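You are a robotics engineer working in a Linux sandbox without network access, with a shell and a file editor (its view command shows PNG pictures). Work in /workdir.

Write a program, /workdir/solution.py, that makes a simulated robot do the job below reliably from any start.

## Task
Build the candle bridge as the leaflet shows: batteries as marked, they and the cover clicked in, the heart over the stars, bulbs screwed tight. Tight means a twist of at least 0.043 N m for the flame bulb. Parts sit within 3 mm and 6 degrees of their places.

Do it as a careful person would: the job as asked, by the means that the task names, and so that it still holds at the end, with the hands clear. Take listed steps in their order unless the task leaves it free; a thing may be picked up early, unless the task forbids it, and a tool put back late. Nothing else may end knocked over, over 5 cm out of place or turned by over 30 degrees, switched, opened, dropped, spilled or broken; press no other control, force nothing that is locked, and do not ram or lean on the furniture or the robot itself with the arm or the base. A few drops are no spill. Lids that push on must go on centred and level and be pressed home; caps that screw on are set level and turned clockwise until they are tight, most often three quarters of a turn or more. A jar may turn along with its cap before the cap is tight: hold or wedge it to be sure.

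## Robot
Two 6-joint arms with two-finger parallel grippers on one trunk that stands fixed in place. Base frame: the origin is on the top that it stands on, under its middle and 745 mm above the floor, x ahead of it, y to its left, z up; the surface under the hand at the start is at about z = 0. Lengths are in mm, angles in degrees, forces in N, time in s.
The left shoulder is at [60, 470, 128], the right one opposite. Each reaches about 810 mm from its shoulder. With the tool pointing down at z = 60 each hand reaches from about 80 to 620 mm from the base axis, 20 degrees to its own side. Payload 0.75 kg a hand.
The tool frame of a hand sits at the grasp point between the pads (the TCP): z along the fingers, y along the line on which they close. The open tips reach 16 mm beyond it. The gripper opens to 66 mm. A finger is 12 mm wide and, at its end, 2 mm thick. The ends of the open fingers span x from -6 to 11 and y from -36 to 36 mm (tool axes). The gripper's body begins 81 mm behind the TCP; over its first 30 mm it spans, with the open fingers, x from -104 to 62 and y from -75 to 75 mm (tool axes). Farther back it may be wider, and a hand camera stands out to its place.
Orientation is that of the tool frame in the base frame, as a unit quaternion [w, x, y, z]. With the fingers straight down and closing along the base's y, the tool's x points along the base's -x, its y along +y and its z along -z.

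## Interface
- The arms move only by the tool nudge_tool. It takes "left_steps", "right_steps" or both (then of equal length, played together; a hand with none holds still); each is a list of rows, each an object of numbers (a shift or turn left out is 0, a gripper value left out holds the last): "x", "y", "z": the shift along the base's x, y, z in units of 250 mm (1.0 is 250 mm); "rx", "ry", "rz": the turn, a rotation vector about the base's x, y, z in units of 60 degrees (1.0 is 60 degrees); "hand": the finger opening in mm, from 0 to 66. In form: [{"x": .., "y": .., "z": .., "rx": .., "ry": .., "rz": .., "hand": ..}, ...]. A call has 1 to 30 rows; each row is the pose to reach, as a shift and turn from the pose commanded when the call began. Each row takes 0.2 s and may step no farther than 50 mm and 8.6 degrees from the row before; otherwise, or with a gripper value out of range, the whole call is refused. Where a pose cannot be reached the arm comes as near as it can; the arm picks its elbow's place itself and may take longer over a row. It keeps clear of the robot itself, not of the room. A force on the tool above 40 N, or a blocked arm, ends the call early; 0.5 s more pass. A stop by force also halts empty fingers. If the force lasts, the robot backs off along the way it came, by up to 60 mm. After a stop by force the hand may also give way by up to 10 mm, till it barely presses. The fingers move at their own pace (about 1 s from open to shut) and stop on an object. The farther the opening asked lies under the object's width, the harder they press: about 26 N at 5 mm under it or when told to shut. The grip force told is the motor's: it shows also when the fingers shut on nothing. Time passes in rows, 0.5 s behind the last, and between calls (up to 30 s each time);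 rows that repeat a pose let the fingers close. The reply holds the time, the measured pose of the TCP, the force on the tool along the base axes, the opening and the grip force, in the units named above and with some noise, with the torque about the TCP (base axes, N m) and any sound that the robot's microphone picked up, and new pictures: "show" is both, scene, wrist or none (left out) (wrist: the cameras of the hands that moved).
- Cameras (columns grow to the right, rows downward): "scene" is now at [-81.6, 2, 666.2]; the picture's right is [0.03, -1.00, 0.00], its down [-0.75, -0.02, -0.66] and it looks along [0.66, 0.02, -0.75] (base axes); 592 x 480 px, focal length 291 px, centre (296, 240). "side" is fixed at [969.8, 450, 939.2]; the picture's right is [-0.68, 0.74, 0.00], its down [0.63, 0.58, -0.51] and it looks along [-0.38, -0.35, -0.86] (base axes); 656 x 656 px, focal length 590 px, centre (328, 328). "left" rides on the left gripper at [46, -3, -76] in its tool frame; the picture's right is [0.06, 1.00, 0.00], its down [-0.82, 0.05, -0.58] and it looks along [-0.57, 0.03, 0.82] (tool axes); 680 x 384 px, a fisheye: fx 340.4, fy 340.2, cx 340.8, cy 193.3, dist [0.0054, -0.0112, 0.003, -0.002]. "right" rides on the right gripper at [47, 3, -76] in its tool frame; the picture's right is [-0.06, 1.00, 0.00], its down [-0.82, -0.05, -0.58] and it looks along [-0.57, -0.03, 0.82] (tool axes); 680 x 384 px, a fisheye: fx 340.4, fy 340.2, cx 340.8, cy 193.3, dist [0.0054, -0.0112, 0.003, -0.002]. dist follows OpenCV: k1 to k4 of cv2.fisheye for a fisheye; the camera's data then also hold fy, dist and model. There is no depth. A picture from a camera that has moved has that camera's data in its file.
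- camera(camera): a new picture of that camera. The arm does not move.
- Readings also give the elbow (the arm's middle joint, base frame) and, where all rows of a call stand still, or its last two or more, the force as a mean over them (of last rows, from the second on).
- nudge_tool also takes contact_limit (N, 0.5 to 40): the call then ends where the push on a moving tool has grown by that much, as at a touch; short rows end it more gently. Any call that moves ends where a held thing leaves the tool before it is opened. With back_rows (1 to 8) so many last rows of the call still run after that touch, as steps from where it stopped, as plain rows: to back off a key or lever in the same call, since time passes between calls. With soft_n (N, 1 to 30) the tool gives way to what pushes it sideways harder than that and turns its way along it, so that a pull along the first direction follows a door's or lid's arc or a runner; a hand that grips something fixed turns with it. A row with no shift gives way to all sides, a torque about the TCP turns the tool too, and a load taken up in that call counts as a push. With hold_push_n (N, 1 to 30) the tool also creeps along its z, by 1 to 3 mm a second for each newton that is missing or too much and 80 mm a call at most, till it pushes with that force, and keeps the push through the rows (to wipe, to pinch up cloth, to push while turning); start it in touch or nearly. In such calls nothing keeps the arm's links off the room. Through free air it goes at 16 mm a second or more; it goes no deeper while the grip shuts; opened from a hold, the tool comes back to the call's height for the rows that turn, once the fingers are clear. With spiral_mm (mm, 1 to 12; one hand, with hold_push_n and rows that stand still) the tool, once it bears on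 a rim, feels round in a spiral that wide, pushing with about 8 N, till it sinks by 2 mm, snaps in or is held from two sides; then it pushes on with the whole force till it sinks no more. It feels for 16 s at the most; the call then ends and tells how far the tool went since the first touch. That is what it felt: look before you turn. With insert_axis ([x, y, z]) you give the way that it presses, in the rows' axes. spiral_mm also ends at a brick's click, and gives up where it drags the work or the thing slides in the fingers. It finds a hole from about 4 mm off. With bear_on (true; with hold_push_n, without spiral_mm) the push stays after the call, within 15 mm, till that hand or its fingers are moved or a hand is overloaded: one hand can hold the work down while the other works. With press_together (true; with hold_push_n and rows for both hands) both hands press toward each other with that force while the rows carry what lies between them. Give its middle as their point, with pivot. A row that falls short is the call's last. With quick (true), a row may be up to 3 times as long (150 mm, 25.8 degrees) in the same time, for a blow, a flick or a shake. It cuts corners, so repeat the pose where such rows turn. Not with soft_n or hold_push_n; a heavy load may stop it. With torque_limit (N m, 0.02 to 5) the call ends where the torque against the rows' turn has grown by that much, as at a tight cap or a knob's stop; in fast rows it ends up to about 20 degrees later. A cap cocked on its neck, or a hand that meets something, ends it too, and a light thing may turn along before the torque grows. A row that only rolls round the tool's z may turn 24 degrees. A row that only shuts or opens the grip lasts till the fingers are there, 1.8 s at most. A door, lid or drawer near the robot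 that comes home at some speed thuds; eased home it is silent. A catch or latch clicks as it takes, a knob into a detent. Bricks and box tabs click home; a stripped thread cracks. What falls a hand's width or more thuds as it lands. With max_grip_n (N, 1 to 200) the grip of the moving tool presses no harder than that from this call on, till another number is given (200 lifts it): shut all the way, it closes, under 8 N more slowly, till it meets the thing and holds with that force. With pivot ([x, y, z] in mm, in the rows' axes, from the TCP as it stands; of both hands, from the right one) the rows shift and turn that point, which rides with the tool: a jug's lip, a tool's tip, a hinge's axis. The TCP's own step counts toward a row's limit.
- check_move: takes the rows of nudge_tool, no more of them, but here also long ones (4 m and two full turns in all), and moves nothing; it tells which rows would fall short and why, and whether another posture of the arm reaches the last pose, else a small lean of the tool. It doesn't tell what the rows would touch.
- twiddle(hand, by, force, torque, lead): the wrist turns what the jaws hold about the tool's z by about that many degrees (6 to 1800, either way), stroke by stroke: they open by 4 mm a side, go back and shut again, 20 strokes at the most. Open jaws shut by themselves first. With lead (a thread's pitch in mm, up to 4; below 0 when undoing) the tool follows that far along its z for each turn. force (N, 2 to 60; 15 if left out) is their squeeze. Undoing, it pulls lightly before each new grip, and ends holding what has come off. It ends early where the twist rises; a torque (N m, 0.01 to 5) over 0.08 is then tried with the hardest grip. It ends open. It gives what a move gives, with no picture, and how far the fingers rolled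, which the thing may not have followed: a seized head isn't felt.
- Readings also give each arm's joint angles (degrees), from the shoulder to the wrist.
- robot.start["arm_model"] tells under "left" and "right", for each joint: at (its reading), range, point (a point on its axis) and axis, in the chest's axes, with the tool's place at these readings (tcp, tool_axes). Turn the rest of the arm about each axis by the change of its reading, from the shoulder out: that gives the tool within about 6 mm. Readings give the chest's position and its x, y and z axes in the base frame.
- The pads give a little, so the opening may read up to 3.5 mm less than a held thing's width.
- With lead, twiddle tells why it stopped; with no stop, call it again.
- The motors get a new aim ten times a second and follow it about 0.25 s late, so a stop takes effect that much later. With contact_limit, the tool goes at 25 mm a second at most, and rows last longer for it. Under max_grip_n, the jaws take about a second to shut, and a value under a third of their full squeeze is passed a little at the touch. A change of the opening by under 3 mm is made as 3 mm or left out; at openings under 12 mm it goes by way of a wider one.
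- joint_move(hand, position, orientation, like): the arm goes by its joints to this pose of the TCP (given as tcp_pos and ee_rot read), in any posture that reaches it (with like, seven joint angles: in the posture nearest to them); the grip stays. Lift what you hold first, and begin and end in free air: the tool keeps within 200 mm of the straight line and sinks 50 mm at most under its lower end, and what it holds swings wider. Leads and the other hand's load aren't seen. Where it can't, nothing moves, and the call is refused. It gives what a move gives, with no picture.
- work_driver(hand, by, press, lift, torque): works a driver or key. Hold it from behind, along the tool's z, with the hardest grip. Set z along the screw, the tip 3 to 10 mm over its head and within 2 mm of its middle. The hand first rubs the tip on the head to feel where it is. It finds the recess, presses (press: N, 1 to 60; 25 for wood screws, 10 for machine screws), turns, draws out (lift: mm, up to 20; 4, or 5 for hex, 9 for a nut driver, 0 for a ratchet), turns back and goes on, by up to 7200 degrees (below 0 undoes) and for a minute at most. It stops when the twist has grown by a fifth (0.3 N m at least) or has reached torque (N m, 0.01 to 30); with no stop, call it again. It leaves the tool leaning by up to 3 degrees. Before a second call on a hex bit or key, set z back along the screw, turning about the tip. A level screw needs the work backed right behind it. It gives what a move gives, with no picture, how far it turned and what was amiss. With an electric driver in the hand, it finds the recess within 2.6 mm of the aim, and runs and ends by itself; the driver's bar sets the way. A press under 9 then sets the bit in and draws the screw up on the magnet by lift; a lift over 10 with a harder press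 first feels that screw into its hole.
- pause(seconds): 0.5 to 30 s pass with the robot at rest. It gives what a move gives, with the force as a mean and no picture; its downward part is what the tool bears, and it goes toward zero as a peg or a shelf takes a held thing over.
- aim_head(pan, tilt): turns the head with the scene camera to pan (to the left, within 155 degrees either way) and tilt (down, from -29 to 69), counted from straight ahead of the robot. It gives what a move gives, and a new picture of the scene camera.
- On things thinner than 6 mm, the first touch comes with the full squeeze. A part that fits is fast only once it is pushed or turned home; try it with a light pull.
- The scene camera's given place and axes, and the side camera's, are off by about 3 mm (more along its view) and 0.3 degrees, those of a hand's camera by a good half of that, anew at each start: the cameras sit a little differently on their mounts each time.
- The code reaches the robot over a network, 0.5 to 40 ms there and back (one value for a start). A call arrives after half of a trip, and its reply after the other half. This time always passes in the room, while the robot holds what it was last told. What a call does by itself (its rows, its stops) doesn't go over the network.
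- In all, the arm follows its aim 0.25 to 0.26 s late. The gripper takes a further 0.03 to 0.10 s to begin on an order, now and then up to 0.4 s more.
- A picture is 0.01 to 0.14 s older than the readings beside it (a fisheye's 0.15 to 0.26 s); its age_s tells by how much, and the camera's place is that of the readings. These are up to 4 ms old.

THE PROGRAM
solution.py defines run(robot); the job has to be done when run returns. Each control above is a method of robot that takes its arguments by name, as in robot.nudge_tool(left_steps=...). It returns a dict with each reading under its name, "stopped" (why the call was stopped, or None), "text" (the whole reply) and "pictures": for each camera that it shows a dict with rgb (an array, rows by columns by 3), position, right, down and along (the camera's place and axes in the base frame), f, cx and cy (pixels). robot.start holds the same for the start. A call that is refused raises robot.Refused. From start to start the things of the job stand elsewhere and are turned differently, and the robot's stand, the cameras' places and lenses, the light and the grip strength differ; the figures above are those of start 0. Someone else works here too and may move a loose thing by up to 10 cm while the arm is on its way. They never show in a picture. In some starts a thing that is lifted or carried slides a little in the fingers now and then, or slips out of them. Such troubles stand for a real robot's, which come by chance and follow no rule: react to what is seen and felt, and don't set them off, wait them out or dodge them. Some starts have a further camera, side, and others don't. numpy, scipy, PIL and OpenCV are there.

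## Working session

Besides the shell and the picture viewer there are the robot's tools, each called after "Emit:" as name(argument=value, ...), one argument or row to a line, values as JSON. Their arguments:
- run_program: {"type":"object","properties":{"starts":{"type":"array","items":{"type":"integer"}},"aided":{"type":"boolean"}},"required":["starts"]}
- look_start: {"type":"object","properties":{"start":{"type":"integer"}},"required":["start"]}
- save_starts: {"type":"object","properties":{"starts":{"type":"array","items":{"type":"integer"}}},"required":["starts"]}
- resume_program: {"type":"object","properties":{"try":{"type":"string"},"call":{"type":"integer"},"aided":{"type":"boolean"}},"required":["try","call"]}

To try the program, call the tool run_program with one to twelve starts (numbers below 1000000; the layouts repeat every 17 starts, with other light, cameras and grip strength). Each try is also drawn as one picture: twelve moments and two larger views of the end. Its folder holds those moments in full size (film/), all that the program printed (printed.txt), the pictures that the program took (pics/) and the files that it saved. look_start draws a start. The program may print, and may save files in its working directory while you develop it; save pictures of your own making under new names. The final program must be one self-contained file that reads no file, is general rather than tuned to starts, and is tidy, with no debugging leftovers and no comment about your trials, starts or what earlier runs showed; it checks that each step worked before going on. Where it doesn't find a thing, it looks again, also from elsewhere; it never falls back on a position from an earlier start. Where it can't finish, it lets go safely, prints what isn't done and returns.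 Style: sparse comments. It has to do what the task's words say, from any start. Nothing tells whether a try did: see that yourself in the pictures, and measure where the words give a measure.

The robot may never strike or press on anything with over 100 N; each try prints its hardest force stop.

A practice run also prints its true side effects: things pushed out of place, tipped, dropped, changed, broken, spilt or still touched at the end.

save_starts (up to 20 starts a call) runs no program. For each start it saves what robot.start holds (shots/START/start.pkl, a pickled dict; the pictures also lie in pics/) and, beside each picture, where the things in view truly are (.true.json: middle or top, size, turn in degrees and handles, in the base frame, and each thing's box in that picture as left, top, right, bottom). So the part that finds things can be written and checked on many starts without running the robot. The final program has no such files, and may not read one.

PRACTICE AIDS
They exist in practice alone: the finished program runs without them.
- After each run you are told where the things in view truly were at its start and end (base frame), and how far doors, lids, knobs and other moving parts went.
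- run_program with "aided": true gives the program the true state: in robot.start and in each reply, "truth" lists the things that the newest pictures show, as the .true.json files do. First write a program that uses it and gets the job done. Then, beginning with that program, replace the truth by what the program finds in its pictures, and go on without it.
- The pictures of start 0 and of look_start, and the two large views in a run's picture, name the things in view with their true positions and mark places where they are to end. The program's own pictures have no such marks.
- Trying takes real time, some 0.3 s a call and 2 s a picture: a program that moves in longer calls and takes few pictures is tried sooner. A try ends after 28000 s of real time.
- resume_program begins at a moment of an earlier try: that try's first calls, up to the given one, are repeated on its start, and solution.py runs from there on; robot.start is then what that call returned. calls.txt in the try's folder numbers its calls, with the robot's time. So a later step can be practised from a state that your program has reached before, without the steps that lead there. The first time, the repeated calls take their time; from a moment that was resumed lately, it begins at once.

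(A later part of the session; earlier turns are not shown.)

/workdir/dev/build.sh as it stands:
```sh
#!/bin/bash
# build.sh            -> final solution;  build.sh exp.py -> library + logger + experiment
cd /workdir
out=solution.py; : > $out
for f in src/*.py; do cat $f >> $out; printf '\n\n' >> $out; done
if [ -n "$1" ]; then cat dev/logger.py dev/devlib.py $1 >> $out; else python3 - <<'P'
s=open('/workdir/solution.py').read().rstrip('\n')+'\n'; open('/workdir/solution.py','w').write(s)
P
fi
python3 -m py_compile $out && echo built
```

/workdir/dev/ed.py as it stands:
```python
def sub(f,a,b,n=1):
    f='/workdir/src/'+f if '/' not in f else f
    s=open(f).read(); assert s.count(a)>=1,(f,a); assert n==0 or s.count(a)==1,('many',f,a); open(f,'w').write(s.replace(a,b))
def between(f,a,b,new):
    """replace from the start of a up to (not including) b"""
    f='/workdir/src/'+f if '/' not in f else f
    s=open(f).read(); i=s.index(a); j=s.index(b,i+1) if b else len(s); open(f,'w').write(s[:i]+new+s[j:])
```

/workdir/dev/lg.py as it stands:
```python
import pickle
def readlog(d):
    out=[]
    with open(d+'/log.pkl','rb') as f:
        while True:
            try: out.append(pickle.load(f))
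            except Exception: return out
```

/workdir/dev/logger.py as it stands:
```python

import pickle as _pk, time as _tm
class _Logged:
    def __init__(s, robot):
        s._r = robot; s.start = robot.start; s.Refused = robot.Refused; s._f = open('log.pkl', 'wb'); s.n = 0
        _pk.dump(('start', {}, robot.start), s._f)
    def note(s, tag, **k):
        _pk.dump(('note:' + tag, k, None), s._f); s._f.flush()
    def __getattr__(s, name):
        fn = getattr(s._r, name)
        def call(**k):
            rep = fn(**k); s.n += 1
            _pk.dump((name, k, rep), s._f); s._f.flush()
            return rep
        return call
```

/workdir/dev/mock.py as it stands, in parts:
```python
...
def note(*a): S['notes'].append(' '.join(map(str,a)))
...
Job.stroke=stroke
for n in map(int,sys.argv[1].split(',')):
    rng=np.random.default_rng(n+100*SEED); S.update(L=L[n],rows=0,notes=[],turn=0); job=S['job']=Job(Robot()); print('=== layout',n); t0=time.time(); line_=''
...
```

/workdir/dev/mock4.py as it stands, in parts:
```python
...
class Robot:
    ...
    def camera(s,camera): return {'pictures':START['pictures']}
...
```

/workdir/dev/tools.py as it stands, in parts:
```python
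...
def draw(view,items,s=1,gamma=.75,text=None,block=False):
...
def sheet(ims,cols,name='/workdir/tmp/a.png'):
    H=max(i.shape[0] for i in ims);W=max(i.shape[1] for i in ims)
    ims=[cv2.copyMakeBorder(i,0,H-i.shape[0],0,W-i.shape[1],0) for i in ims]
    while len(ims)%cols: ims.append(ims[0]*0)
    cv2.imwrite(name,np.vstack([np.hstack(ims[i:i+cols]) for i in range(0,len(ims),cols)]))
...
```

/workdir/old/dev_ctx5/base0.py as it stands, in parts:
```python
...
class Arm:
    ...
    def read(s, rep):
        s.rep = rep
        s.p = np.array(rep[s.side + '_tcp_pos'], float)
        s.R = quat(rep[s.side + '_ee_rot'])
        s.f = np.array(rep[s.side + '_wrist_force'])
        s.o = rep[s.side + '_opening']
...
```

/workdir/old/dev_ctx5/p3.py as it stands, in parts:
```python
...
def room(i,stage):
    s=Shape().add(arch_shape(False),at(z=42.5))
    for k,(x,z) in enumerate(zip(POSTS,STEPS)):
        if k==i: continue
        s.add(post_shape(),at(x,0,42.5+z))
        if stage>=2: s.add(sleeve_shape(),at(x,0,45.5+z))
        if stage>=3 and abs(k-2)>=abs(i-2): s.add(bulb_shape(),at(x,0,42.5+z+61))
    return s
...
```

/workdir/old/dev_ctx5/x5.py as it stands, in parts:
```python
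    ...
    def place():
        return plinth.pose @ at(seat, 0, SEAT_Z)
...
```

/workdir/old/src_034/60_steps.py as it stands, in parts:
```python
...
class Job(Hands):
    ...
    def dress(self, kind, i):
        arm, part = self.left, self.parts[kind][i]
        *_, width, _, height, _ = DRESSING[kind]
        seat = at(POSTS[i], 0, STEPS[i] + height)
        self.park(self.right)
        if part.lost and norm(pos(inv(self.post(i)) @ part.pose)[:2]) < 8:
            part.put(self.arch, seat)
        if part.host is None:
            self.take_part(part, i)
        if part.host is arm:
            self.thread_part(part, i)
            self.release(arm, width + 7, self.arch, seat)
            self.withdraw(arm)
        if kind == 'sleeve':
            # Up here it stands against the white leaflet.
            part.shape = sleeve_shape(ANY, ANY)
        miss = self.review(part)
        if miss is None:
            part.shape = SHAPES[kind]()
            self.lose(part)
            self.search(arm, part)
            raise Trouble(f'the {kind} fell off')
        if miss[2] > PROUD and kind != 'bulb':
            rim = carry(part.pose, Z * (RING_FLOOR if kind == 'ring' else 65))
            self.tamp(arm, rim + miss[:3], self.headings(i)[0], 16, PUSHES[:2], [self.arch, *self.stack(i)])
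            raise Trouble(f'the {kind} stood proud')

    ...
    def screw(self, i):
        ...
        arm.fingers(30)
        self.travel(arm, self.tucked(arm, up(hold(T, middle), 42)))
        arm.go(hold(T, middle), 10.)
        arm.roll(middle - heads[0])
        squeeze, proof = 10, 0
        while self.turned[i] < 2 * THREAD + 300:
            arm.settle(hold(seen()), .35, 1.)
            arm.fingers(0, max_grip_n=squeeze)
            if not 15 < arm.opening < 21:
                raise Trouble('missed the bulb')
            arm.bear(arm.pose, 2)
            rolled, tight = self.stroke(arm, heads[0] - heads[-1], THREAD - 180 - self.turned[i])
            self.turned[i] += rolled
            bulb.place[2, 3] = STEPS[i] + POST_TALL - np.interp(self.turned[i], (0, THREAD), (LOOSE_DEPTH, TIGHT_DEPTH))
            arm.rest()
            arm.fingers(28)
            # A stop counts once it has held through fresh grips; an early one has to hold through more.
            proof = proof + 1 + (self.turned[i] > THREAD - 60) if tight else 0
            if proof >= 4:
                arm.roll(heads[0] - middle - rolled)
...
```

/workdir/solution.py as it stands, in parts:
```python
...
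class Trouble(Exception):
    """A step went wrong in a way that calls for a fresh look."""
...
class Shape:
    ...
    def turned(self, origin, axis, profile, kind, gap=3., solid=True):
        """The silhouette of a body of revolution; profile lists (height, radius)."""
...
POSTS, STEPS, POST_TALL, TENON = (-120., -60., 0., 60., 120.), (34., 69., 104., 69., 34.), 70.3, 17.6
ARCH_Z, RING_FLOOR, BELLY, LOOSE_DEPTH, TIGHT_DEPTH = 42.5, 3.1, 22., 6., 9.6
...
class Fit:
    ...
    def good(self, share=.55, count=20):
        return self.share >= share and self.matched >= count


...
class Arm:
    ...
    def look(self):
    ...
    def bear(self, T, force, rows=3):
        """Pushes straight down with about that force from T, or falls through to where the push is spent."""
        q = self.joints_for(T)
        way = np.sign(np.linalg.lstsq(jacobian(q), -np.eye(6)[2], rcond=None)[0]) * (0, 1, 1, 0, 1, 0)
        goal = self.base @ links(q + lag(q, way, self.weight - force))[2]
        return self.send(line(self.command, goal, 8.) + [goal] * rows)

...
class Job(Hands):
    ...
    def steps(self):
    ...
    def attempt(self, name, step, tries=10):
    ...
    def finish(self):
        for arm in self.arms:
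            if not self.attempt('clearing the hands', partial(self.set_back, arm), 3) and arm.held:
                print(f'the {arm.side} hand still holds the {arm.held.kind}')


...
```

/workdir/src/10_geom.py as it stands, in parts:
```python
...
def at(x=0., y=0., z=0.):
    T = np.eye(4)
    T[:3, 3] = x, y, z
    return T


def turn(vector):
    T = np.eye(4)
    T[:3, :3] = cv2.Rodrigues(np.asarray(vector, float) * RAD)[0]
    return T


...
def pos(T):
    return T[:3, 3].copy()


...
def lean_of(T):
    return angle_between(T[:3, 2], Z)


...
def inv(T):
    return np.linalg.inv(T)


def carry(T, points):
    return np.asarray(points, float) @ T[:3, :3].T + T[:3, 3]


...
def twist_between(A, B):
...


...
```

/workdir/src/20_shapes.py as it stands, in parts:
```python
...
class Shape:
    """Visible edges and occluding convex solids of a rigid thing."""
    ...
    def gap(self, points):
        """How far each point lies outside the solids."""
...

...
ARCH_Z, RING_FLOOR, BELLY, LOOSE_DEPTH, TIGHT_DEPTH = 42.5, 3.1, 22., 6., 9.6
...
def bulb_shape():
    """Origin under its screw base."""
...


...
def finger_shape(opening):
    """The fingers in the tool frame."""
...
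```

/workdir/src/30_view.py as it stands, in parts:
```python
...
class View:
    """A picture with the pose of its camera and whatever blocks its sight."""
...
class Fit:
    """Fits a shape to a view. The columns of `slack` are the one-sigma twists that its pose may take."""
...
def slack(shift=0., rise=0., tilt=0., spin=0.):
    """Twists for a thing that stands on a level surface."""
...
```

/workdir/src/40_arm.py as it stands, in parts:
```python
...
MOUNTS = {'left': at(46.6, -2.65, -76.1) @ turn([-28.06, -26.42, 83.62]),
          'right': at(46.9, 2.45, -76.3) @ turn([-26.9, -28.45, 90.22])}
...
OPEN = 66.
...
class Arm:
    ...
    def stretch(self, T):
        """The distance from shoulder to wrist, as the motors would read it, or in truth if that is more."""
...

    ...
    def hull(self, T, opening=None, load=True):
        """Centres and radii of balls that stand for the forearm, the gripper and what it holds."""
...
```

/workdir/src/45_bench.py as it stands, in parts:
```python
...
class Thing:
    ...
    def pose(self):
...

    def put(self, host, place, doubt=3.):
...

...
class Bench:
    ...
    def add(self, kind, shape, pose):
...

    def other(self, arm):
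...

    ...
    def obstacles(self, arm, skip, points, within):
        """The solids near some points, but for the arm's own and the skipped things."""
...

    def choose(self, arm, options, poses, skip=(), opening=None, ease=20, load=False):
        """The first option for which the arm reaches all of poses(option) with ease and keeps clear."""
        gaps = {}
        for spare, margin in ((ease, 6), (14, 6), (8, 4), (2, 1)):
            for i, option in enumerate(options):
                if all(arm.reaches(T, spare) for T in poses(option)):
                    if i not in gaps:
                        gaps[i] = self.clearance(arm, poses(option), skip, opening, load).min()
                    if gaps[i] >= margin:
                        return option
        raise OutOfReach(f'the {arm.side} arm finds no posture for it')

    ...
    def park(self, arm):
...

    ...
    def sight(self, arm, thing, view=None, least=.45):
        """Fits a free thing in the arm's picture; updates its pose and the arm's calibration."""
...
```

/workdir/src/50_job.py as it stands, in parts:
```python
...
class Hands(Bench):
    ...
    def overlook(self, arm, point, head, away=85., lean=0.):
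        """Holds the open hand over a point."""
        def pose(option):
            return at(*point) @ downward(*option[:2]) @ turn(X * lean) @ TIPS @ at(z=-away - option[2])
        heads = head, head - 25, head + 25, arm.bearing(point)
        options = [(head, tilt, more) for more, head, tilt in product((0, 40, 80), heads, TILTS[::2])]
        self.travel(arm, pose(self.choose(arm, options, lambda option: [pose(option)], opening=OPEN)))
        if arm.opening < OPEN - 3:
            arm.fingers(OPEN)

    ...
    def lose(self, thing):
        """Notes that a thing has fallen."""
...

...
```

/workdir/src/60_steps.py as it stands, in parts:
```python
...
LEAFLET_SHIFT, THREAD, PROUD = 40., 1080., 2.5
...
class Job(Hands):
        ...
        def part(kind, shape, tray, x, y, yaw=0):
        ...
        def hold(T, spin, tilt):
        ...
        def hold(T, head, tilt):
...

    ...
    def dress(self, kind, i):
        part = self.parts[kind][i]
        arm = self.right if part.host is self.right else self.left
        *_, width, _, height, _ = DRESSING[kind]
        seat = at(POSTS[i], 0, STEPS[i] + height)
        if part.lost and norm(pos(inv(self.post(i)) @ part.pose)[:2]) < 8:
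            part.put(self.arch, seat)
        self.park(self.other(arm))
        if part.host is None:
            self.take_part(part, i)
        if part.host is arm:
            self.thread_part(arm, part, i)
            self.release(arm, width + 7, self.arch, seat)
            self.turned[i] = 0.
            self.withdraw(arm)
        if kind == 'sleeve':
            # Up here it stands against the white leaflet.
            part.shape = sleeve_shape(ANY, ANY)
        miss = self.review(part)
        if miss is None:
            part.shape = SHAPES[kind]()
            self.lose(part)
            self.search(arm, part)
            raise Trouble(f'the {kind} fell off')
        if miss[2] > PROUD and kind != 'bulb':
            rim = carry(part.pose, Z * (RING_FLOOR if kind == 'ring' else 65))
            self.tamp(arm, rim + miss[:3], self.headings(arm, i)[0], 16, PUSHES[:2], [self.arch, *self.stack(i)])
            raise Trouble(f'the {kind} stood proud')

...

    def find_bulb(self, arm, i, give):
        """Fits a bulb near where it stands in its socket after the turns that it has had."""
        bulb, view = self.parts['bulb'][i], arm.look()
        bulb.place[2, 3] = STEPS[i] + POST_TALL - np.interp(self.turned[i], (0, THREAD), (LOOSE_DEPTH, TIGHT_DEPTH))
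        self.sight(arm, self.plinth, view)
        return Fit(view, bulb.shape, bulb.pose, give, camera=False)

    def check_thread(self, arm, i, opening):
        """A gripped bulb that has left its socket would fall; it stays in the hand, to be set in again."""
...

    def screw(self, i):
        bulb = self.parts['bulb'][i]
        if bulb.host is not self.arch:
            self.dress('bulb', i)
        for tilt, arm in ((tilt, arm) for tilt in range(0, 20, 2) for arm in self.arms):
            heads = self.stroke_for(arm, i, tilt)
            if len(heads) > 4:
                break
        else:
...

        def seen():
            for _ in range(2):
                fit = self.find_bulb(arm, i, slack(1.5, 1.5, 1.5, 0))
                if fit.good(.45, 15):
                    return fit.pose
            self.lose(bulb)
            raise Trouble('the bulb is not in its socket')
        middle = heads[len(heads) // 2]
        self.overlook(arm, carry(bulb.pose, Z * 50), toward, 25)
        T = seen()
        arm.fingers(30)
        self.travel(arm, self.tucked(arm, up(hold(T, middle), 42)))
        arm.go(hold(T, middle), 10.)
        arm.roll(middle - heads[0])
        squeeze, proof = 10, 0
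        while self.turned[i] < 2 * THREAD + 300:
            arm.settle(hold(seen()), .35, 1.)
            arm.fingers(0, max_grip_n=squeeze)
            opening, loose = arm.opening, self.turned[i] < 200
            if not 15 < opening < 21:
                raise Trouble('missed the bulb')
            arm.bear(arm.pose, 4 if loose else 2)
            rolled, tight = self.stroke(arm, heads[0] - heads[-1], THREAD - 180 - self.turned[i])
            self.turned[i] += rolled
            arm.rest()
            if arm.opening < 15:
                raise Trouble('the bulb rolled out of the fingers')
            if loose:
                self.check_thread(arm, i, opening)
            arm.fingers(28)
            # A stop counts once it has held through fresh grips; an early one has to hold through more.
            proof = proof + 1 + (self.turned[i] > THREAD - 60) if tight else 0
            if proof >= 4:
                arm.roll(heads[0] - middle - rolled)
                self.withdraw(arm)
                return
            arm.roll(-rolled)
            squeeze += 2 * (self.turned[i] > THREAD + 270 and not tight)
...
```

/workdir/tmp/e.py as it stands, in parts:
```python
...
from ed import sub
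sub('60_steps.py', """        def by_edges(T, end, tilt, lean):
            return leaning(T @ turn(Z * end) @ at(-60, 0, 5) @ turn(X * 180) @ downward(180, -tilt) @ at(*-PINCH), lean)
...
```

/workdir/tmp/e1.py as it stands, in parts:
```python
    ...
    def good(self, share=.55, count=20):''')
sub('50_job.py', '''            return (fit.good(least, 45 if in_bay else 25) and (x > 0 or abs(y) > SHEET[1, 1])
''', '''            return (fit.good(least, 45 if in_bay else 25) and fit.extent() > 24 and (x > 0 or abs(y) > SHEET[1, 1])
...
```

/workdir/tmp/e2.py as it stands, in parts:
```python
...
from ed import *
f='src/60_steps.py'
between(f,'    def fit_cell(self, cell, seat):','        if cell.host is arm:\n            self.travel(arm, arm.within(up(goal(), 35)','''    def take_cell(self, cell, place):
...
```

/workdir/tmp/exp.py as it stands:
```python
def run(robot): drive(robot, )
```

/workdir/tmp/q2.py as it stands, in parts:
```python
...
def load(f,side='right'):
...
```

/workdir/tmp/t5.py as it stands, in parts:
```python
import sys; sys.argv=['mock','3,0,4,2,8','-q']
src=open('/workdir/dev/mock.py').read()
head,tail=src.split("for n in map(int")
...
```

View /workdir/tmp/a.png

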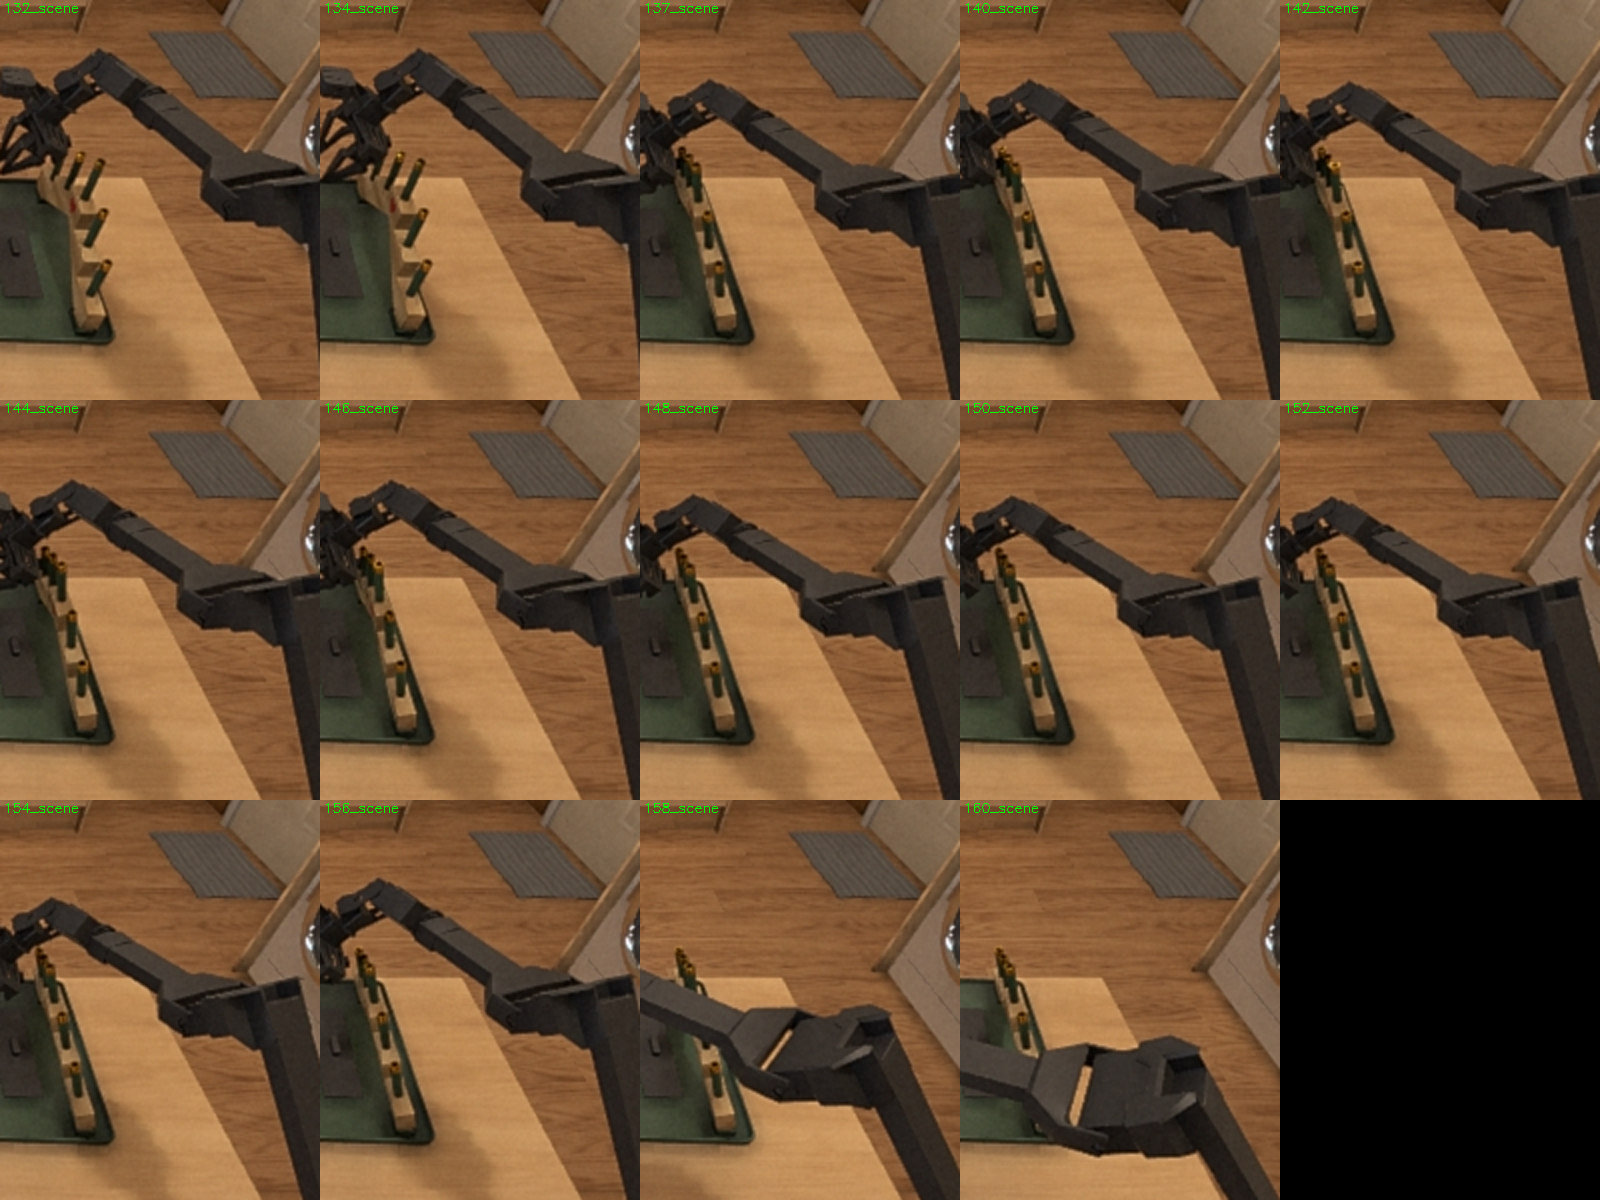

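```bash
cd /workdir; python3 - <<'P'
s=open('dev/mock.py').read()
extra='''
_overlook=Hands.overlook; _grasp=Hands.grasp
def split(j,arm,T,opening,skip=()):
    pts,r=arm.hull(T,opening,False); room=j.obstacles(arm,[*skip,*j.trays],pts[::3],70); g=room.gap(pts)-r
    return 'a%.0f h%.0f'%(min(g[r>0].min(),99),min(g[r==0].min(),99))
def overlook(j,arm,*a,**k):
    _overlook(j,arm,*a,**k); note('OV',split(j,arm,arm.pose,OPEN),'t%.0f z%.0f'%(180-lean_of(arm.pose),arm.pose[2,3]))
def grasp(j,arm,thing,hold,opening,*a,**k):
    if thing.kind=='battery':
        for roll in ROLLS:
            T=hold(thing.pose@turn(X*roll)); note('GR',roll,split(j,arm,T,opening,[thing]),'t%.0f s%.0f'%(180-lean_of(T),arm.stretch(T)))
    _grasp(j,arm,thing,hold,opening,*a,**k)
ROLLS=eval(os.environ.get('ROLLS','(0,)'))
Hands.overlook=overlook; Hands.grasp=grasp; Bench.choose=_choose
'''
s=s.replace("for n in map(int,sys.argv[1].split(',')):",extra+"for n in map(int,sys.argv[1].split(',')):")
open('dev/mock5.py','w').write(s)
P
export OMP_NUM_THREADS=1; (ROLLS='(0,10,-10,20,-20)' UNTIL='battery 3' timeout 500 python3 dev/mock5.py 0,1,2,3,4,5,6,7,8 > tmp/m1.txt 2>&1 &  ROLLS='(0,10,-10,20,-20)' UNTIL='battery 3' timeout 500 python3 dev/mock5.py 9,10,11,12,13,14,15,16 > tmp/m2.txt 2>&1; wait); cat tmp/m1.txt tmp/m2.txt | sed 's/.*| cell 3://; s/; battery z.*//' | paste - -
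```

```text
=== layout 0	 OV a37 h27 t24 z110; GR 0 a4 h32 t24 s569; GR 10 a-22 h36 t26 s601; GR -10 a3 h28 t26 s538; GR 20 a-29 h37 t31 s631; GR -20 a6 h23 t31 s506
=== layout 1	 OV a20 h9 t32 z105; GR 0 a-8 h31 t28 s582; GR 10 a-22 h35 t30 s612; GR -10 a-5 h27 t30 s551; GR 20 a-29 h35 t34 s642; GR -20 a-2 h21 t34 s520
=== layout 2	 OV a37 h27 t24 z110; GR 0 a-1 h31 t28 s570; GR 10 a-29 h35 t30 s601; GR -10 a-2 h27 t30 s539; GR 20 a-40 h35 t34 s629; GR -20 a-2 h21 t34 s509
=== layout 3	 OV a37 h27 t24 z110; GR 0 a1 h33 t22 s578; GR 10 a-16 h37 t24 s609; GR -10 a8 h29 t24 s545; GR 20 a-24 h37 t29 s640; GR -20 a12 h24 t29 s513
=== layout 4	 OV a27 h18 t28 z108; GR 0 a-1 h32 t24 s578; GR 10 a-18 h36 t26 s609; GR -10 a5 h28 t26 s545; GR 20 a-26 h37 t31 s640; GR -20 a10 h23 t31 s513
=== layout 5	 OV a27 h18 t28 z108; GR 0 a-2 h33 t22 s583; GR 10 a-16 h37 t24 s614; GR -10 a10 h29 t24 s550; GR 20 a-24 h37 t29 s644; GR -20 a15 h24 t29 s518
=== layout 6	 OV a20 h9 t32 z105; GR 0 a-7 h30 t30 s577; GR 10 a-31 h34 t31 s606; GR -10 a-7 h26 t31 s547; GR 20 a-31 h35 t36 s635; GR -20 a-6 h20 t36 s517
=== layout 7	 OV a47 h35 t20 z113; GR 0 a8 h32 t24 s563; GR 10 a-14 h36 t26 s594; GR -10 a5 h28 t26 s532; GR 20 a-30 h37 t31 s624; GR -20 a5 h23 t31 s500
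=== layout 8	 OV a27 h18 t28 z108; GR 0 a-3 h32 t26 s578; GR 10 a-32 h35 t28 s608; GR -10 a-2 h27 t28 s548; GR 20 a-37 h36 t32 s637; GR -20 a-1 h22 t32 s518
=== layout 9	 OV a47 h35 t20 z113; GR 0 a4 h31 t28 s558; GR 10 a-12 h35 t30 s587; GR -10 a1 h27 t30 s527; GR 20 a-32 h35 t34 s616; GR -20 a0 h21 t34 s497
=== layout 10	 OV a37 h27 t24 z110; GR 0 a4 h33 t22 s575; GR 10 a-15 h37 t24 s606; GR -10 a8 h29 t24 s542; GR 20 a-24 h37 t29 s636; GR -20 a13 h24 t29 s511
=== layout 11	 OV a47 h35 t20 z113; GR 0 a5 h32 t26 s565; GR 10 a-17 h35 t28 s595; GR -10 a2 h27 t28 s534; GR 20 a-36 h36 t32 s624; GR -20 a2 h22 t32 s504
=== layout 12	 OV a27 h18 t28 z108; GR 0 a-6 h31 t28 s578; GR 10 a-31 h35 t30 s608; GR -10 a-5 h27 t30 s548; GR 20 a-33 h35 t34 s637; GR -20 a-4 h21 t34 s517
=== layout 13	 OV a40 h30 t20 z113; GR 0 a-15 h32 t26 s592; GR 10 a-21 h35 t28 s623; GR -10 a-6 h27 t28 s561; GR 20 a-28 h36 t32 s653; GR -20 a-0 h22 t32 s530
=== layout 14	 OV a27 h18 t28 z108; GR 0 a-0 h32 t24 s578; GR 10 a-26 h36 t26 s608; GR -10 a1 h28 t26 s547; GR 20 a-33 h37 t31 s637; GR -20 a3 h23 t31 s516
=== layout 15	 OV a47 h35 t20 z113; GR 0 a4 h31 t28 s561; GR 10 a-15 h35 t30 s591; GR -10 a0 h27 t30 s530; GR 20 a-38 h35 t34 s621; GR -20 a0 h21 t34 s499
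=== layout 16	 OV a47 h35 t20 z113; GR 0 a6 h33 t22 s571; GR 10 a-19 h37 t24 s602; GR -10 a6 h29 t24 s539; GR 20 a-27 h37 t29 s632; GR -20 a11 h24 t29 s507
```

```bash
cd /workdir; export OMP_NUM_THREADS=1; (timeout 500 python3 dev/mock5.py 1,12 > tmp/m1.txt 2>&1 &  timeout 500 python3 dev/mock5.py 13,9 > tmp/m2.txt 2>&1; wait); cat tmp/m1.txt tmp/m2.txt | tr '|' '\n' | grep -E "layout|OV" | sed -E 's/; (GR|battery|cover|arch|seen|clear|hidden|left|right)[^;]*//g' | tr '\n' '|' | sed 's/===/\n===/g; s/OV //g'
```

```text
=== layout 1| plinth: a75 h69 t0 z129; a47 h68 t0 z129 | cell 1: a95 h75 t0 z117| cell 2: a79 h75 t0 z117| cell 3: a20 h9 t32 z105| cover: a99 h99 t0 z284; a80 h33 t14 z109| heart: a99 h99 t0 z284 | arch: a99 h99 t0 z284| ring 5: a88 h28 t0 z103 | ring 1: a99 h28 t0 z103 | ring 4: a99 h28 t0 z103 | ring 2: a99 h28 t0 z103 | ring 3: a99 h28 t0 z103 | sleeve 5: a99 h99 t0 z156 | sleeve 1: a99 h99 t0 z156 | sleeve 4: a99 h99 t0 z156 | sleeve 2: a99 h99 t0 z156 | sleeve 3: a99 h99 t0 z156 | bulb 5: a99 h99 t0 z141| screw 5: a91 h33 t0 z233| bulb 1: a99 h99 t0 z141| screw 1: a75 h36 t4 z233| bulb 4: a99 h99 t0 z141| screw 4: a70 h35 t0 z268| bulb 2: a99 h99 t0 z141| screw 2: a48 h33 t16 z267| bulb 3: a99 h99 t0 z141| screw 3: a67 h39 t12 z302|
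=== layout 12| plinth: a99 h69 t4 z129; a59 h68 t0 z129 | cell 1: a91 h75 t0 z117| cell 2: a82 h64 t4 z117| cell 3: a27 h18 t28 z108| cover: a99 h99 t0 z284; a78 h33 t14 z109| heart: a99 h99 t0 z284 | arch: a99 h99 t0 z284| ring 5: a89 h29 t0 z103 | ring 1: a99 h29 t0 z103 | ring 4: a99 h29 t0 z103 | ring 2: a99 h29 t0 z103 | ring 3: a99 h29 t0 z103 | sleeve 5: a99 h99 t0 z156 | sleeve 1: a99 h99 t0 z156 | sleeve 4: a99 h99 t0 z156 | sleeve 2: a99 h99 t0 z156 | sleeve 3: a99 h99 t0 z156 | bulb 5: a99 h99 t0 z141| screw 5: a92 h33 t0 z233| bulb 1: a99 h99 t0 z141| screw 1: a85 h36 t4 z233| bulb 4: a99 h99 t0 z141| screw 4: a74 h36 t0 z268| bulb 2: a99 h99 t0 z141| screw 2: a53 h33 t16 z267| bulb 3: a99 h99 t0 z141| screw 3: a71 h38 t12 z302|
=== layout 13| plinth: a99 h68 t8 z129; a61 h68 t0 z129 | cell 1: a93 h75 t0 z117| cell 2: a75 h54 t8 z117| cell 3: a40 h30 t20 z113| cover: a99 h99 t4 z284; a76 h33 t14 z109| heart: a99 h99 t4 z284 | arch: a99 h99 t4 z284| ring 5: a88 h28 t0 z103 | ring 1: a99 h28 t0 z103 | ring 4: a99 h28 t0 z103 | ring 2: a99 h28 t0 z103 | ring 3: a99 h28 t4 z103 | sleeve 5: a99 h99 t0 z156 | sleeve 1: a99 h99 t0 z156 | sleeve 4: a99 h99 t0 z156 | sleeve 2: a99 h99 t0 z156 | sleeve 3: a99 h99 t4 z156 | bulb 5: a99 h99 t0 z141| screw 5: a89 h33 t0 z233| bulb 1: a99 h99 t0 z141| screw 1: a80 h36 t0 z233| bulb 4: a99 h99 t0 z141| screw 4: a72 h36 t0 z268| bulb 2: a99 h99 t0 z141| screw 2: a52 h33 t16 z267| bulb 3: a99 h99 t0 z141| screw 3: a66 h38 t12 z302|
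=== layout 9| plinth: a99 h65 t16 z126; a84 h69 t0 z129; a64 h68 t0 z129 | cell 1: a90 h75 t0 z117| cell 2: a83 h75 t0 z117| cell 3: a47 h35 t20 z113| cover: a99 h99 t0 z284; a78 h33 t14 z109| heart: a99 h99 t0 z284 | arch: a99 h99 t0 z284| ring 5: a80 h28 t0 z103 | ring 1: a89 h28 t0 z103 | ring 4: a99 h28 t0 z103 | ring 2: a99 h28 t0 z103 | ring 3: a99 h28 t0 z103 | sleeve 5: a96 h99 t0 z156 | sleeve 1: a99 h99 t0 z156 | sleeve 4: a99 h99 t0 z156 | sleeve 2: a99 h99 t0 z156 | sleeve 3: a99 h99 t0 z156 | bulb 5: a99 h99 t0 z141| screw 5: a94 h33 t0 z233| bulb 1: a99 h99 t0 z141| screw 1: a99 h36 t0 z233| bulb 4: a99 h99 t0 z141| screw 4: a79 h36 t0 z268| bulb 2: a99 h99 t0 z141| screw 2: a57 h34 t12 z267| bulb 3: a99 h99 t0 z141| screw 3: a61 h39 t8 z303|
```

```bash
cd /workdir; cat > dev/fa.py <<'P'
import sys,gc; sys.path.insert(0,'/workdir/dev')
from tools import *
from PIL import Image
def mk(run,n,opening):
    j=json.load(open(f'/workdir/runs/{run}/pics/{n}_right.json')); j['rgb']=np.array(Image.open(f'/workdir/runs/{run}/pics/{n}_right.png').convert('RGB'))
    v=View(j); v.blocker=Shape().add(finger_shape(opening),inv(MOUNTS['right'])); return v
ims=[]
for run,a,b in (('048_start115',937,947),('048_start113',1212,1232)):
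    for n,o in ((a,30),(b,18)):
        v=mk(run,n,o); T=v.pose@inv(MOUNTS['right']); belly=carry(T,(0,0,10)); P=at(*belly-Z*BELLY)
        for give in (slack(4,4,12,0),slack(2,2,3,0)):
            f=Fit(v,bulb_shape(),P,give,camera=False)
            print(run,n,'tool',pos(T).round(1),'share %.2f n %d'%(f.share,f.matched),'belly in tool',carry(inv(T)@f.pose,Z*BELLY).round(1),'miss',twist_between(P,f.pose).round(1))
            if give[3,3]>5: ims.append(draw(v,[f],2,text=str(n))[:500,400:960])
sheet(ims,4)
P
python3 dev/fa.py
```

```text
048_start115 937 tool [310.4 -61.3 174.8] share 0.84 n 62 belly in tool [-0.6  2.  11.8] miss [ 0.2 -2.1 -1.8 -0.4  1.5  0. ]
048_start115 937 tool [310.4 -61.3 174.8] share 0.81 n 59 belly in tool [-0.4  2.  11.6] miss [ 0.4 -1.9 -1.6 -0.3  1.5  0. ]
048_start115 947 tool [309.1 -62.8 175.4] share 0.88 n 49 belly in tool [-0.5  1.7 13.5] miss [ 1.4 -1.1 -3.5 -0.9  0.5  0. ]
048_start115 947 tool [309.1 -62.8 175.4] share 0.75 n 43 belly in tool [ 0.4  1.8 12.4] miss [ 1.8 -0.2 -2.5 -0.7  0.2  0. ]
048_start113 1212 tool [320.9   3.2 201.4] share 0.92 n 66 belly in tool [-0.8 -0.9  0.4] miss [-1.6 -0.5  9.5  0.4  0.1  0. ]
048_start113 1212 tool [320.9   3.2 201.4] share 0.55 n 41 belly in tool [-3.7 -0.5  4.6] miss [-2.1 -2.2  5.1  0.7 -3.2  0. ]
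048_start113 1232 tool [317.2   0.7 206. ] share 0.77 n 43 belly in tool [1.9 0.6 7. ] miss [ 0.5  1.5  3.2 -0.1  0.6  0. ]
048_start113 1232 tool [317.2   0.7 206. ] share 0.70 n 37 belly in tool [0.2 0.6 8.9] miss [ 0.4 -0.2  1.1 -0.4  0.5  0. ]
```

View /workdir/tmp/a.png

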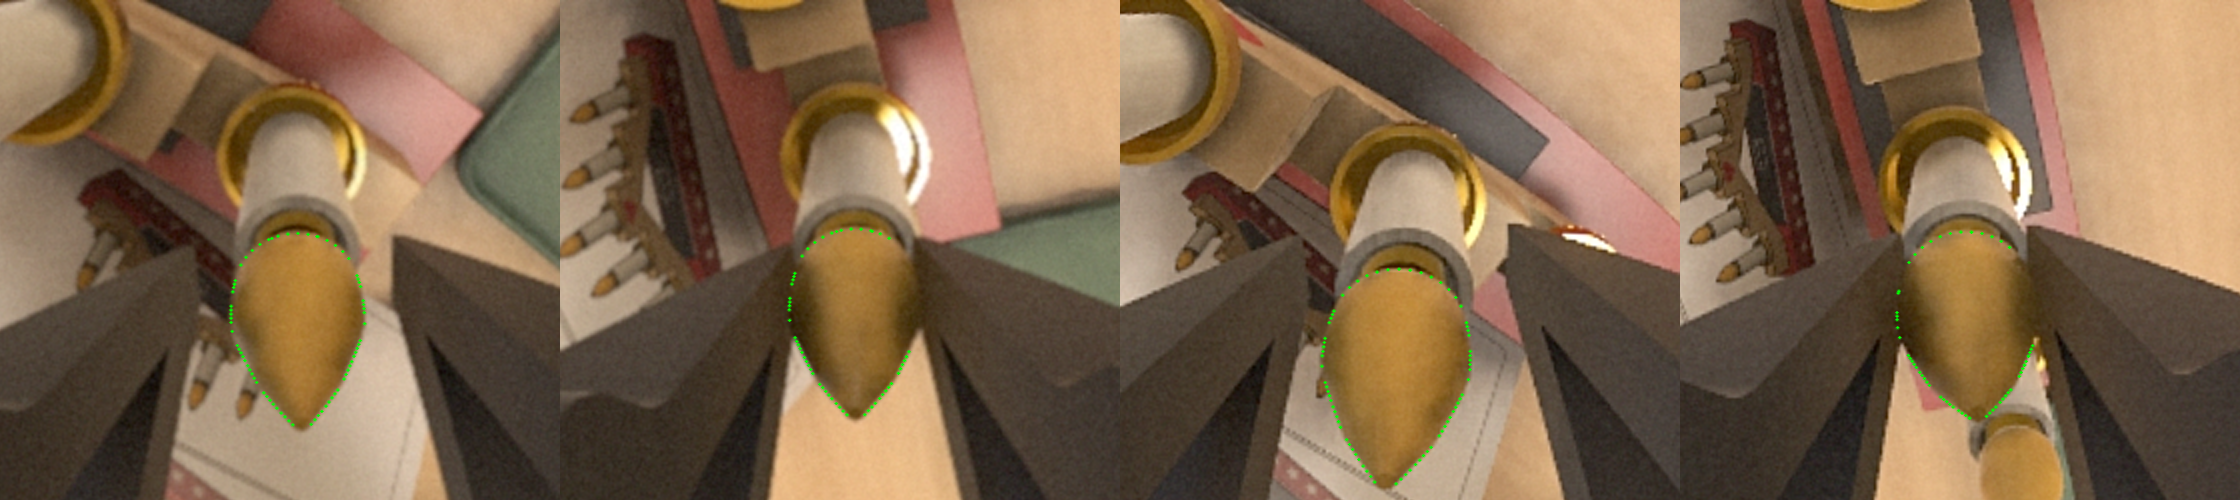

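```bash
cd /workdir; python3 - <<'P'
import sys; sys.path.insert(0,'dev')
from ed import sub
s=open('src/60_steps.py').read()
a=s.index("    def find_bulb(self, arm, i, give):"); b=s.index("    def screw(self, i):")
s=s[:a]+'''    def find_bulb(self, arm, i):
        """Measures a bulb near where it stands in its socket after the turns that it has had."""
        bulb = self.parts['bulb'][i]
        bulb.place[2, 3] = STEPS[i] + POST_TALL - np.interp(self.turned[i], (0, THREAD), (LOOSE_DEPTH, TIGHT_DEPTH))
        for _ in range(2):
            view = arm.look()
            self.sight(arm, self.plinth, view)
            fit = Fit(view, bulb.shape, bulb.pose, slack(1.5, 1.5, 1.5, 0), camera=False)
            if fit.good(.45, 15):
                return fit.pose
        self.lose(bulb)
        raise Trouble('the bulb is not in its socket')

'''+s[b:]
open('src/60_steps.py','w').write(s)
sub('60_steps.py',"""
        def seen():
            for _ in range(2):
                fit = self.find_bulb(arm, i, slack(1.5, 1.5, 1.5, 0))
                if fit.good(.45, 15):
                    return fit.pose
            self.lose(bulb)
            raise Trouble('the bulb is not in its socket')
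""","")
sub('60_steps.py',"T = seen()","T = self.find_bulb(arm, i)")
sub('60_steps.py',"hold(seen())","hold(self.find_bulb(arm, i))")
sub('60_steps.py',"""            opening, loose = arm.opening, self.turned[i] < 200
            if not 15 < opening < 21:
                raise Trouble('missed the bulb')
            arm.bear(arm.pose, 4 if loose else 2)
""","""            if not 15 < arm.opening < 21:
                raise Trouble('missed the bulb')
            arm.bear(arm.pose, 4 if self.turned[i] < 200 else 2)
""")
sub('60_steps.py',"""            if loose:
                self.check_thread(arm, i, opening)
""","")
sub('60_steps.py',"""        part = self.parts[kind][i]
        arm = self.right if part.host is self.right else self.left
""","""        arm, part = self.left, self.parts[kind][i]
""")
sub('60_steps.py',"""            part.put(self.arch, seat)
        self.park(self.other(arm))
""","""            part.put(self.arch, seat)
        self.park(self.right)
""")
sub('45_bench.py',"opening=None, ease=20, load=False):","opening=None, ease=20, load=False, room=6):")
sub('45_bench.py',"for spare, margin in ((ease, 6), (14, 6), (8, 4), (2, 1)):","for spare, margin in dict.fromkeys(((ease, room), (ease, 6), (14, 6), (8, 4), (2, 1))):")
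sub('50_job.py',"lambda option: [pose(option)], opening=OPEN)))","lambda option: [pose(option)], opening=OPEN, room=22)))")
P
dev/build.sh; diff old/solution_048.py solution.py; awk 'length>120' solution.py | wc -l; export OMP_NUM_THREADS=1; (UNTIL='battery 3' timeout 500 python3 dev/mock5.py 0,1,2,3,4,5,6,7,8 > tmp/m1.txt 2>&1 &  UNTIL='battery 3' timeout 500 python3 dev/mock5.py 9,10,11,12,13,14,15,16 > tmp/m2.txt 2>&1; wait); cat tmp/m1.txt tmp/m2.txt | sed 's/.*| cell 3://; s/; battery z.*//' | paste - -
```

```text
built
1089c1089
<     def choose(self, arm, options, poses, skip=(), opening=None, ease=20, load=False):
---
>     def choose(self, arm, options, poses, skip=(), opening=None, ease=20, load=False, room=6):
1092c1092
<         for spare, margin in ((ease, 6), (14, 6), (8, 4), (2, 1)):
---
>         for spare, margin in dict.fromkeys(((ease, room), (ease, 6), (14, 6), (8, 4), (2, 1))):
1228c1228
<         self.travel(arm, pose(self.choose(arm, options, lambda option: [pose(option)], opening=OPEN)))
---
>         self.travel(arm, pose(self.choose(arm, options, lambda option: [pose(option)], opening=OPEN, room=22)))
2010,2011c2010
<         part = self.parts[kind][i]
<         arm = self.right if part.host is self.right else self.left
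---
>         arm, part = self.left, self.parts[kind][i]
2016c2015
<         self.park(self.other(arm))
---
>         self.park(self.right)
2051,2053c2050,2052
<     def find_bulb(self, arm, i, give):
<         """Fits a bulb near where it stands in its socket after the turns that it has had."""
<         bulb, view = self.parts['bulb'][i], arm.look()
---
>     def find_bulb(self, arm, i):
>         """Measures a bulb near where it stands in its socket after the turns that it has had."""
>         bulb = self.parts['bulb'][i]
2055,2064c2054,2061
<         self.sight(arm, self.plinth, view)
<         return Fit(view, bulb.shape, bulb.pose, give, camera=False)
< 
<     def check_thread(self, arm, i, opening):
<         """A gripped bulb that has left its socket would fall; it stays in the hand, to be set in again."""
<         bulb, fit = self.parts['bulb'][i], self.find_bulb(arm, i, slack(4, 4, 12, 0))
<         seen, miss = fit.good(.6, 25), twist_between(bulb.pose, fit.pose)
<         if (norm(miss[:3]) > 4.5 or norm(miss[3:]) > 12) if seen else abs(arm.opening - opening) > .6:
<             arm.hold(bulb, inv(arm.pose) @ (fit.pose if seen else bulb.pose))
<             raise Trouble('the bulb came out of its socket')
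---
>         for _ in range(2):
>             view = arm.look()
>             self.sight(arm, self.plinth, view)
>             fit = Fit(view, bulb.shape, bulb.pose, slack(1.5, 1.5, 1.5, 0), camera=False)
>             if fit.good(.45, 15):
>                 return fit.pose
>         self.lose(bulb)
>         raise Trouble('the bulb is not in its socket')
2081,2088d2077
< 
<         def seen():
<             for _ in range(2):
<                 fit = self.find_bulb(arm, i, slack(1.5, 1.5, 1.5, 0))
<                 if fit.good(.45, 15):
<                     return fit.pose
<             self.lose(bulb)
<             raise Trouble('the bulb is not in its socket')
2091c2080
<         T = seen()
---
>         T = self.find_bulb(arm, i)
2098c2087
<             arm.settle(hold(seen()), .35, 1.)
---
>             arm.settle(hold(self.find_bulb(arm, i)), .35, 1.)
2100,2101c2089
<             opening, loose = arm.opening, self.turned[i] < 200
<             if not 15 < opening < 21:
---
>             if not 15 < arm.opening < 21:
2103c2091
<             arm.bear(arm.pose, 4 if loose else 2)
---
>             arm.bear(arm.pose, 4 if self.turned[i] < 200 else 2)
2109,2110d2096
<             if loose:
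<                 self.check_thread(arm, i, opening)
0
=== layout 0	 OV a37 h27 t24 z110; GR 0 a4 h32 t24 s569
=== layout 1	 OV a55 h41 t16 z114; GR 0 a-8 h31 t28 s582
=== layout 2	 OV a37 h27 t24 z110; GR 0 a-1 h31 t28 s570
=== layout 3	 OV a37 h27 t24 z110; GR 0 a1 h33 t22 s578
=== layout 4	 OV a55 h41 t16 z114; GR 0 a-1 h32 t24 s578
=== layout 5	 OV a55 h41 t16 z114; GR 0 a-2 h33 t22 s583
=== layout 6	 OV a55 h41 t16 z114; GR 0 a-7 h30 t30 s577
=== layout 7	 OV a47 h35 t20 z113; GR 0 a8 h32 t24 s563
=== layout 8	 OV a55 h41 t16 z114; GR 0 a-3 h32 t26 s578
=== layout 9	 OV a47 h35 t20 z113; GR 0 a4 h31 t28 s558
=== layout 10	 OV a37 h27 t24 z110; GR 0 a4 h33 t22 s575
=== layout 11	 OV a47 h35 t20 z113; GR 0 a5 h32 t26 s565
=== layout 12	 OV a55 h41 t16 z114; GR 0 a-6 h31 t28 s578
=== layout 13	 OV a40 h30 t20 z113; GR 0 a-15 h32 t26 s592
=== layout 14	 OV a55 h41 t16 z114; GR 0 a-0 h32 t24 s578
=== layout 15	 OV a47 h35 t20 z113; GR 0 a4 h31 t28 s561
=== layout 16	 OV a47 h35 t20 z113; GR 0 a6 h33 t22 s571
```

```bash
cd /workdir; cp solution.py old/solution_051.py; rm -rf old/src_051; cp -r src old/src_051; cat > tmp/expH.py <<'P'


def run(robot):
    job = Job(robot)
    for name, step in job.steps():
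        if not job.attempt(name, step, 3) or name == 'battery 3':
            break
    job.finish()
    print([(t['centre'], t['tilt']) for r in (robot.start, robot.camera(camera='scene')) for t in r['truth'] if 'arch' in t['name']])
P
cat old/solution_051.py tmp/expH.py > solution.py; python3 -m py_compile solution.py
```

```text
(no output)
```

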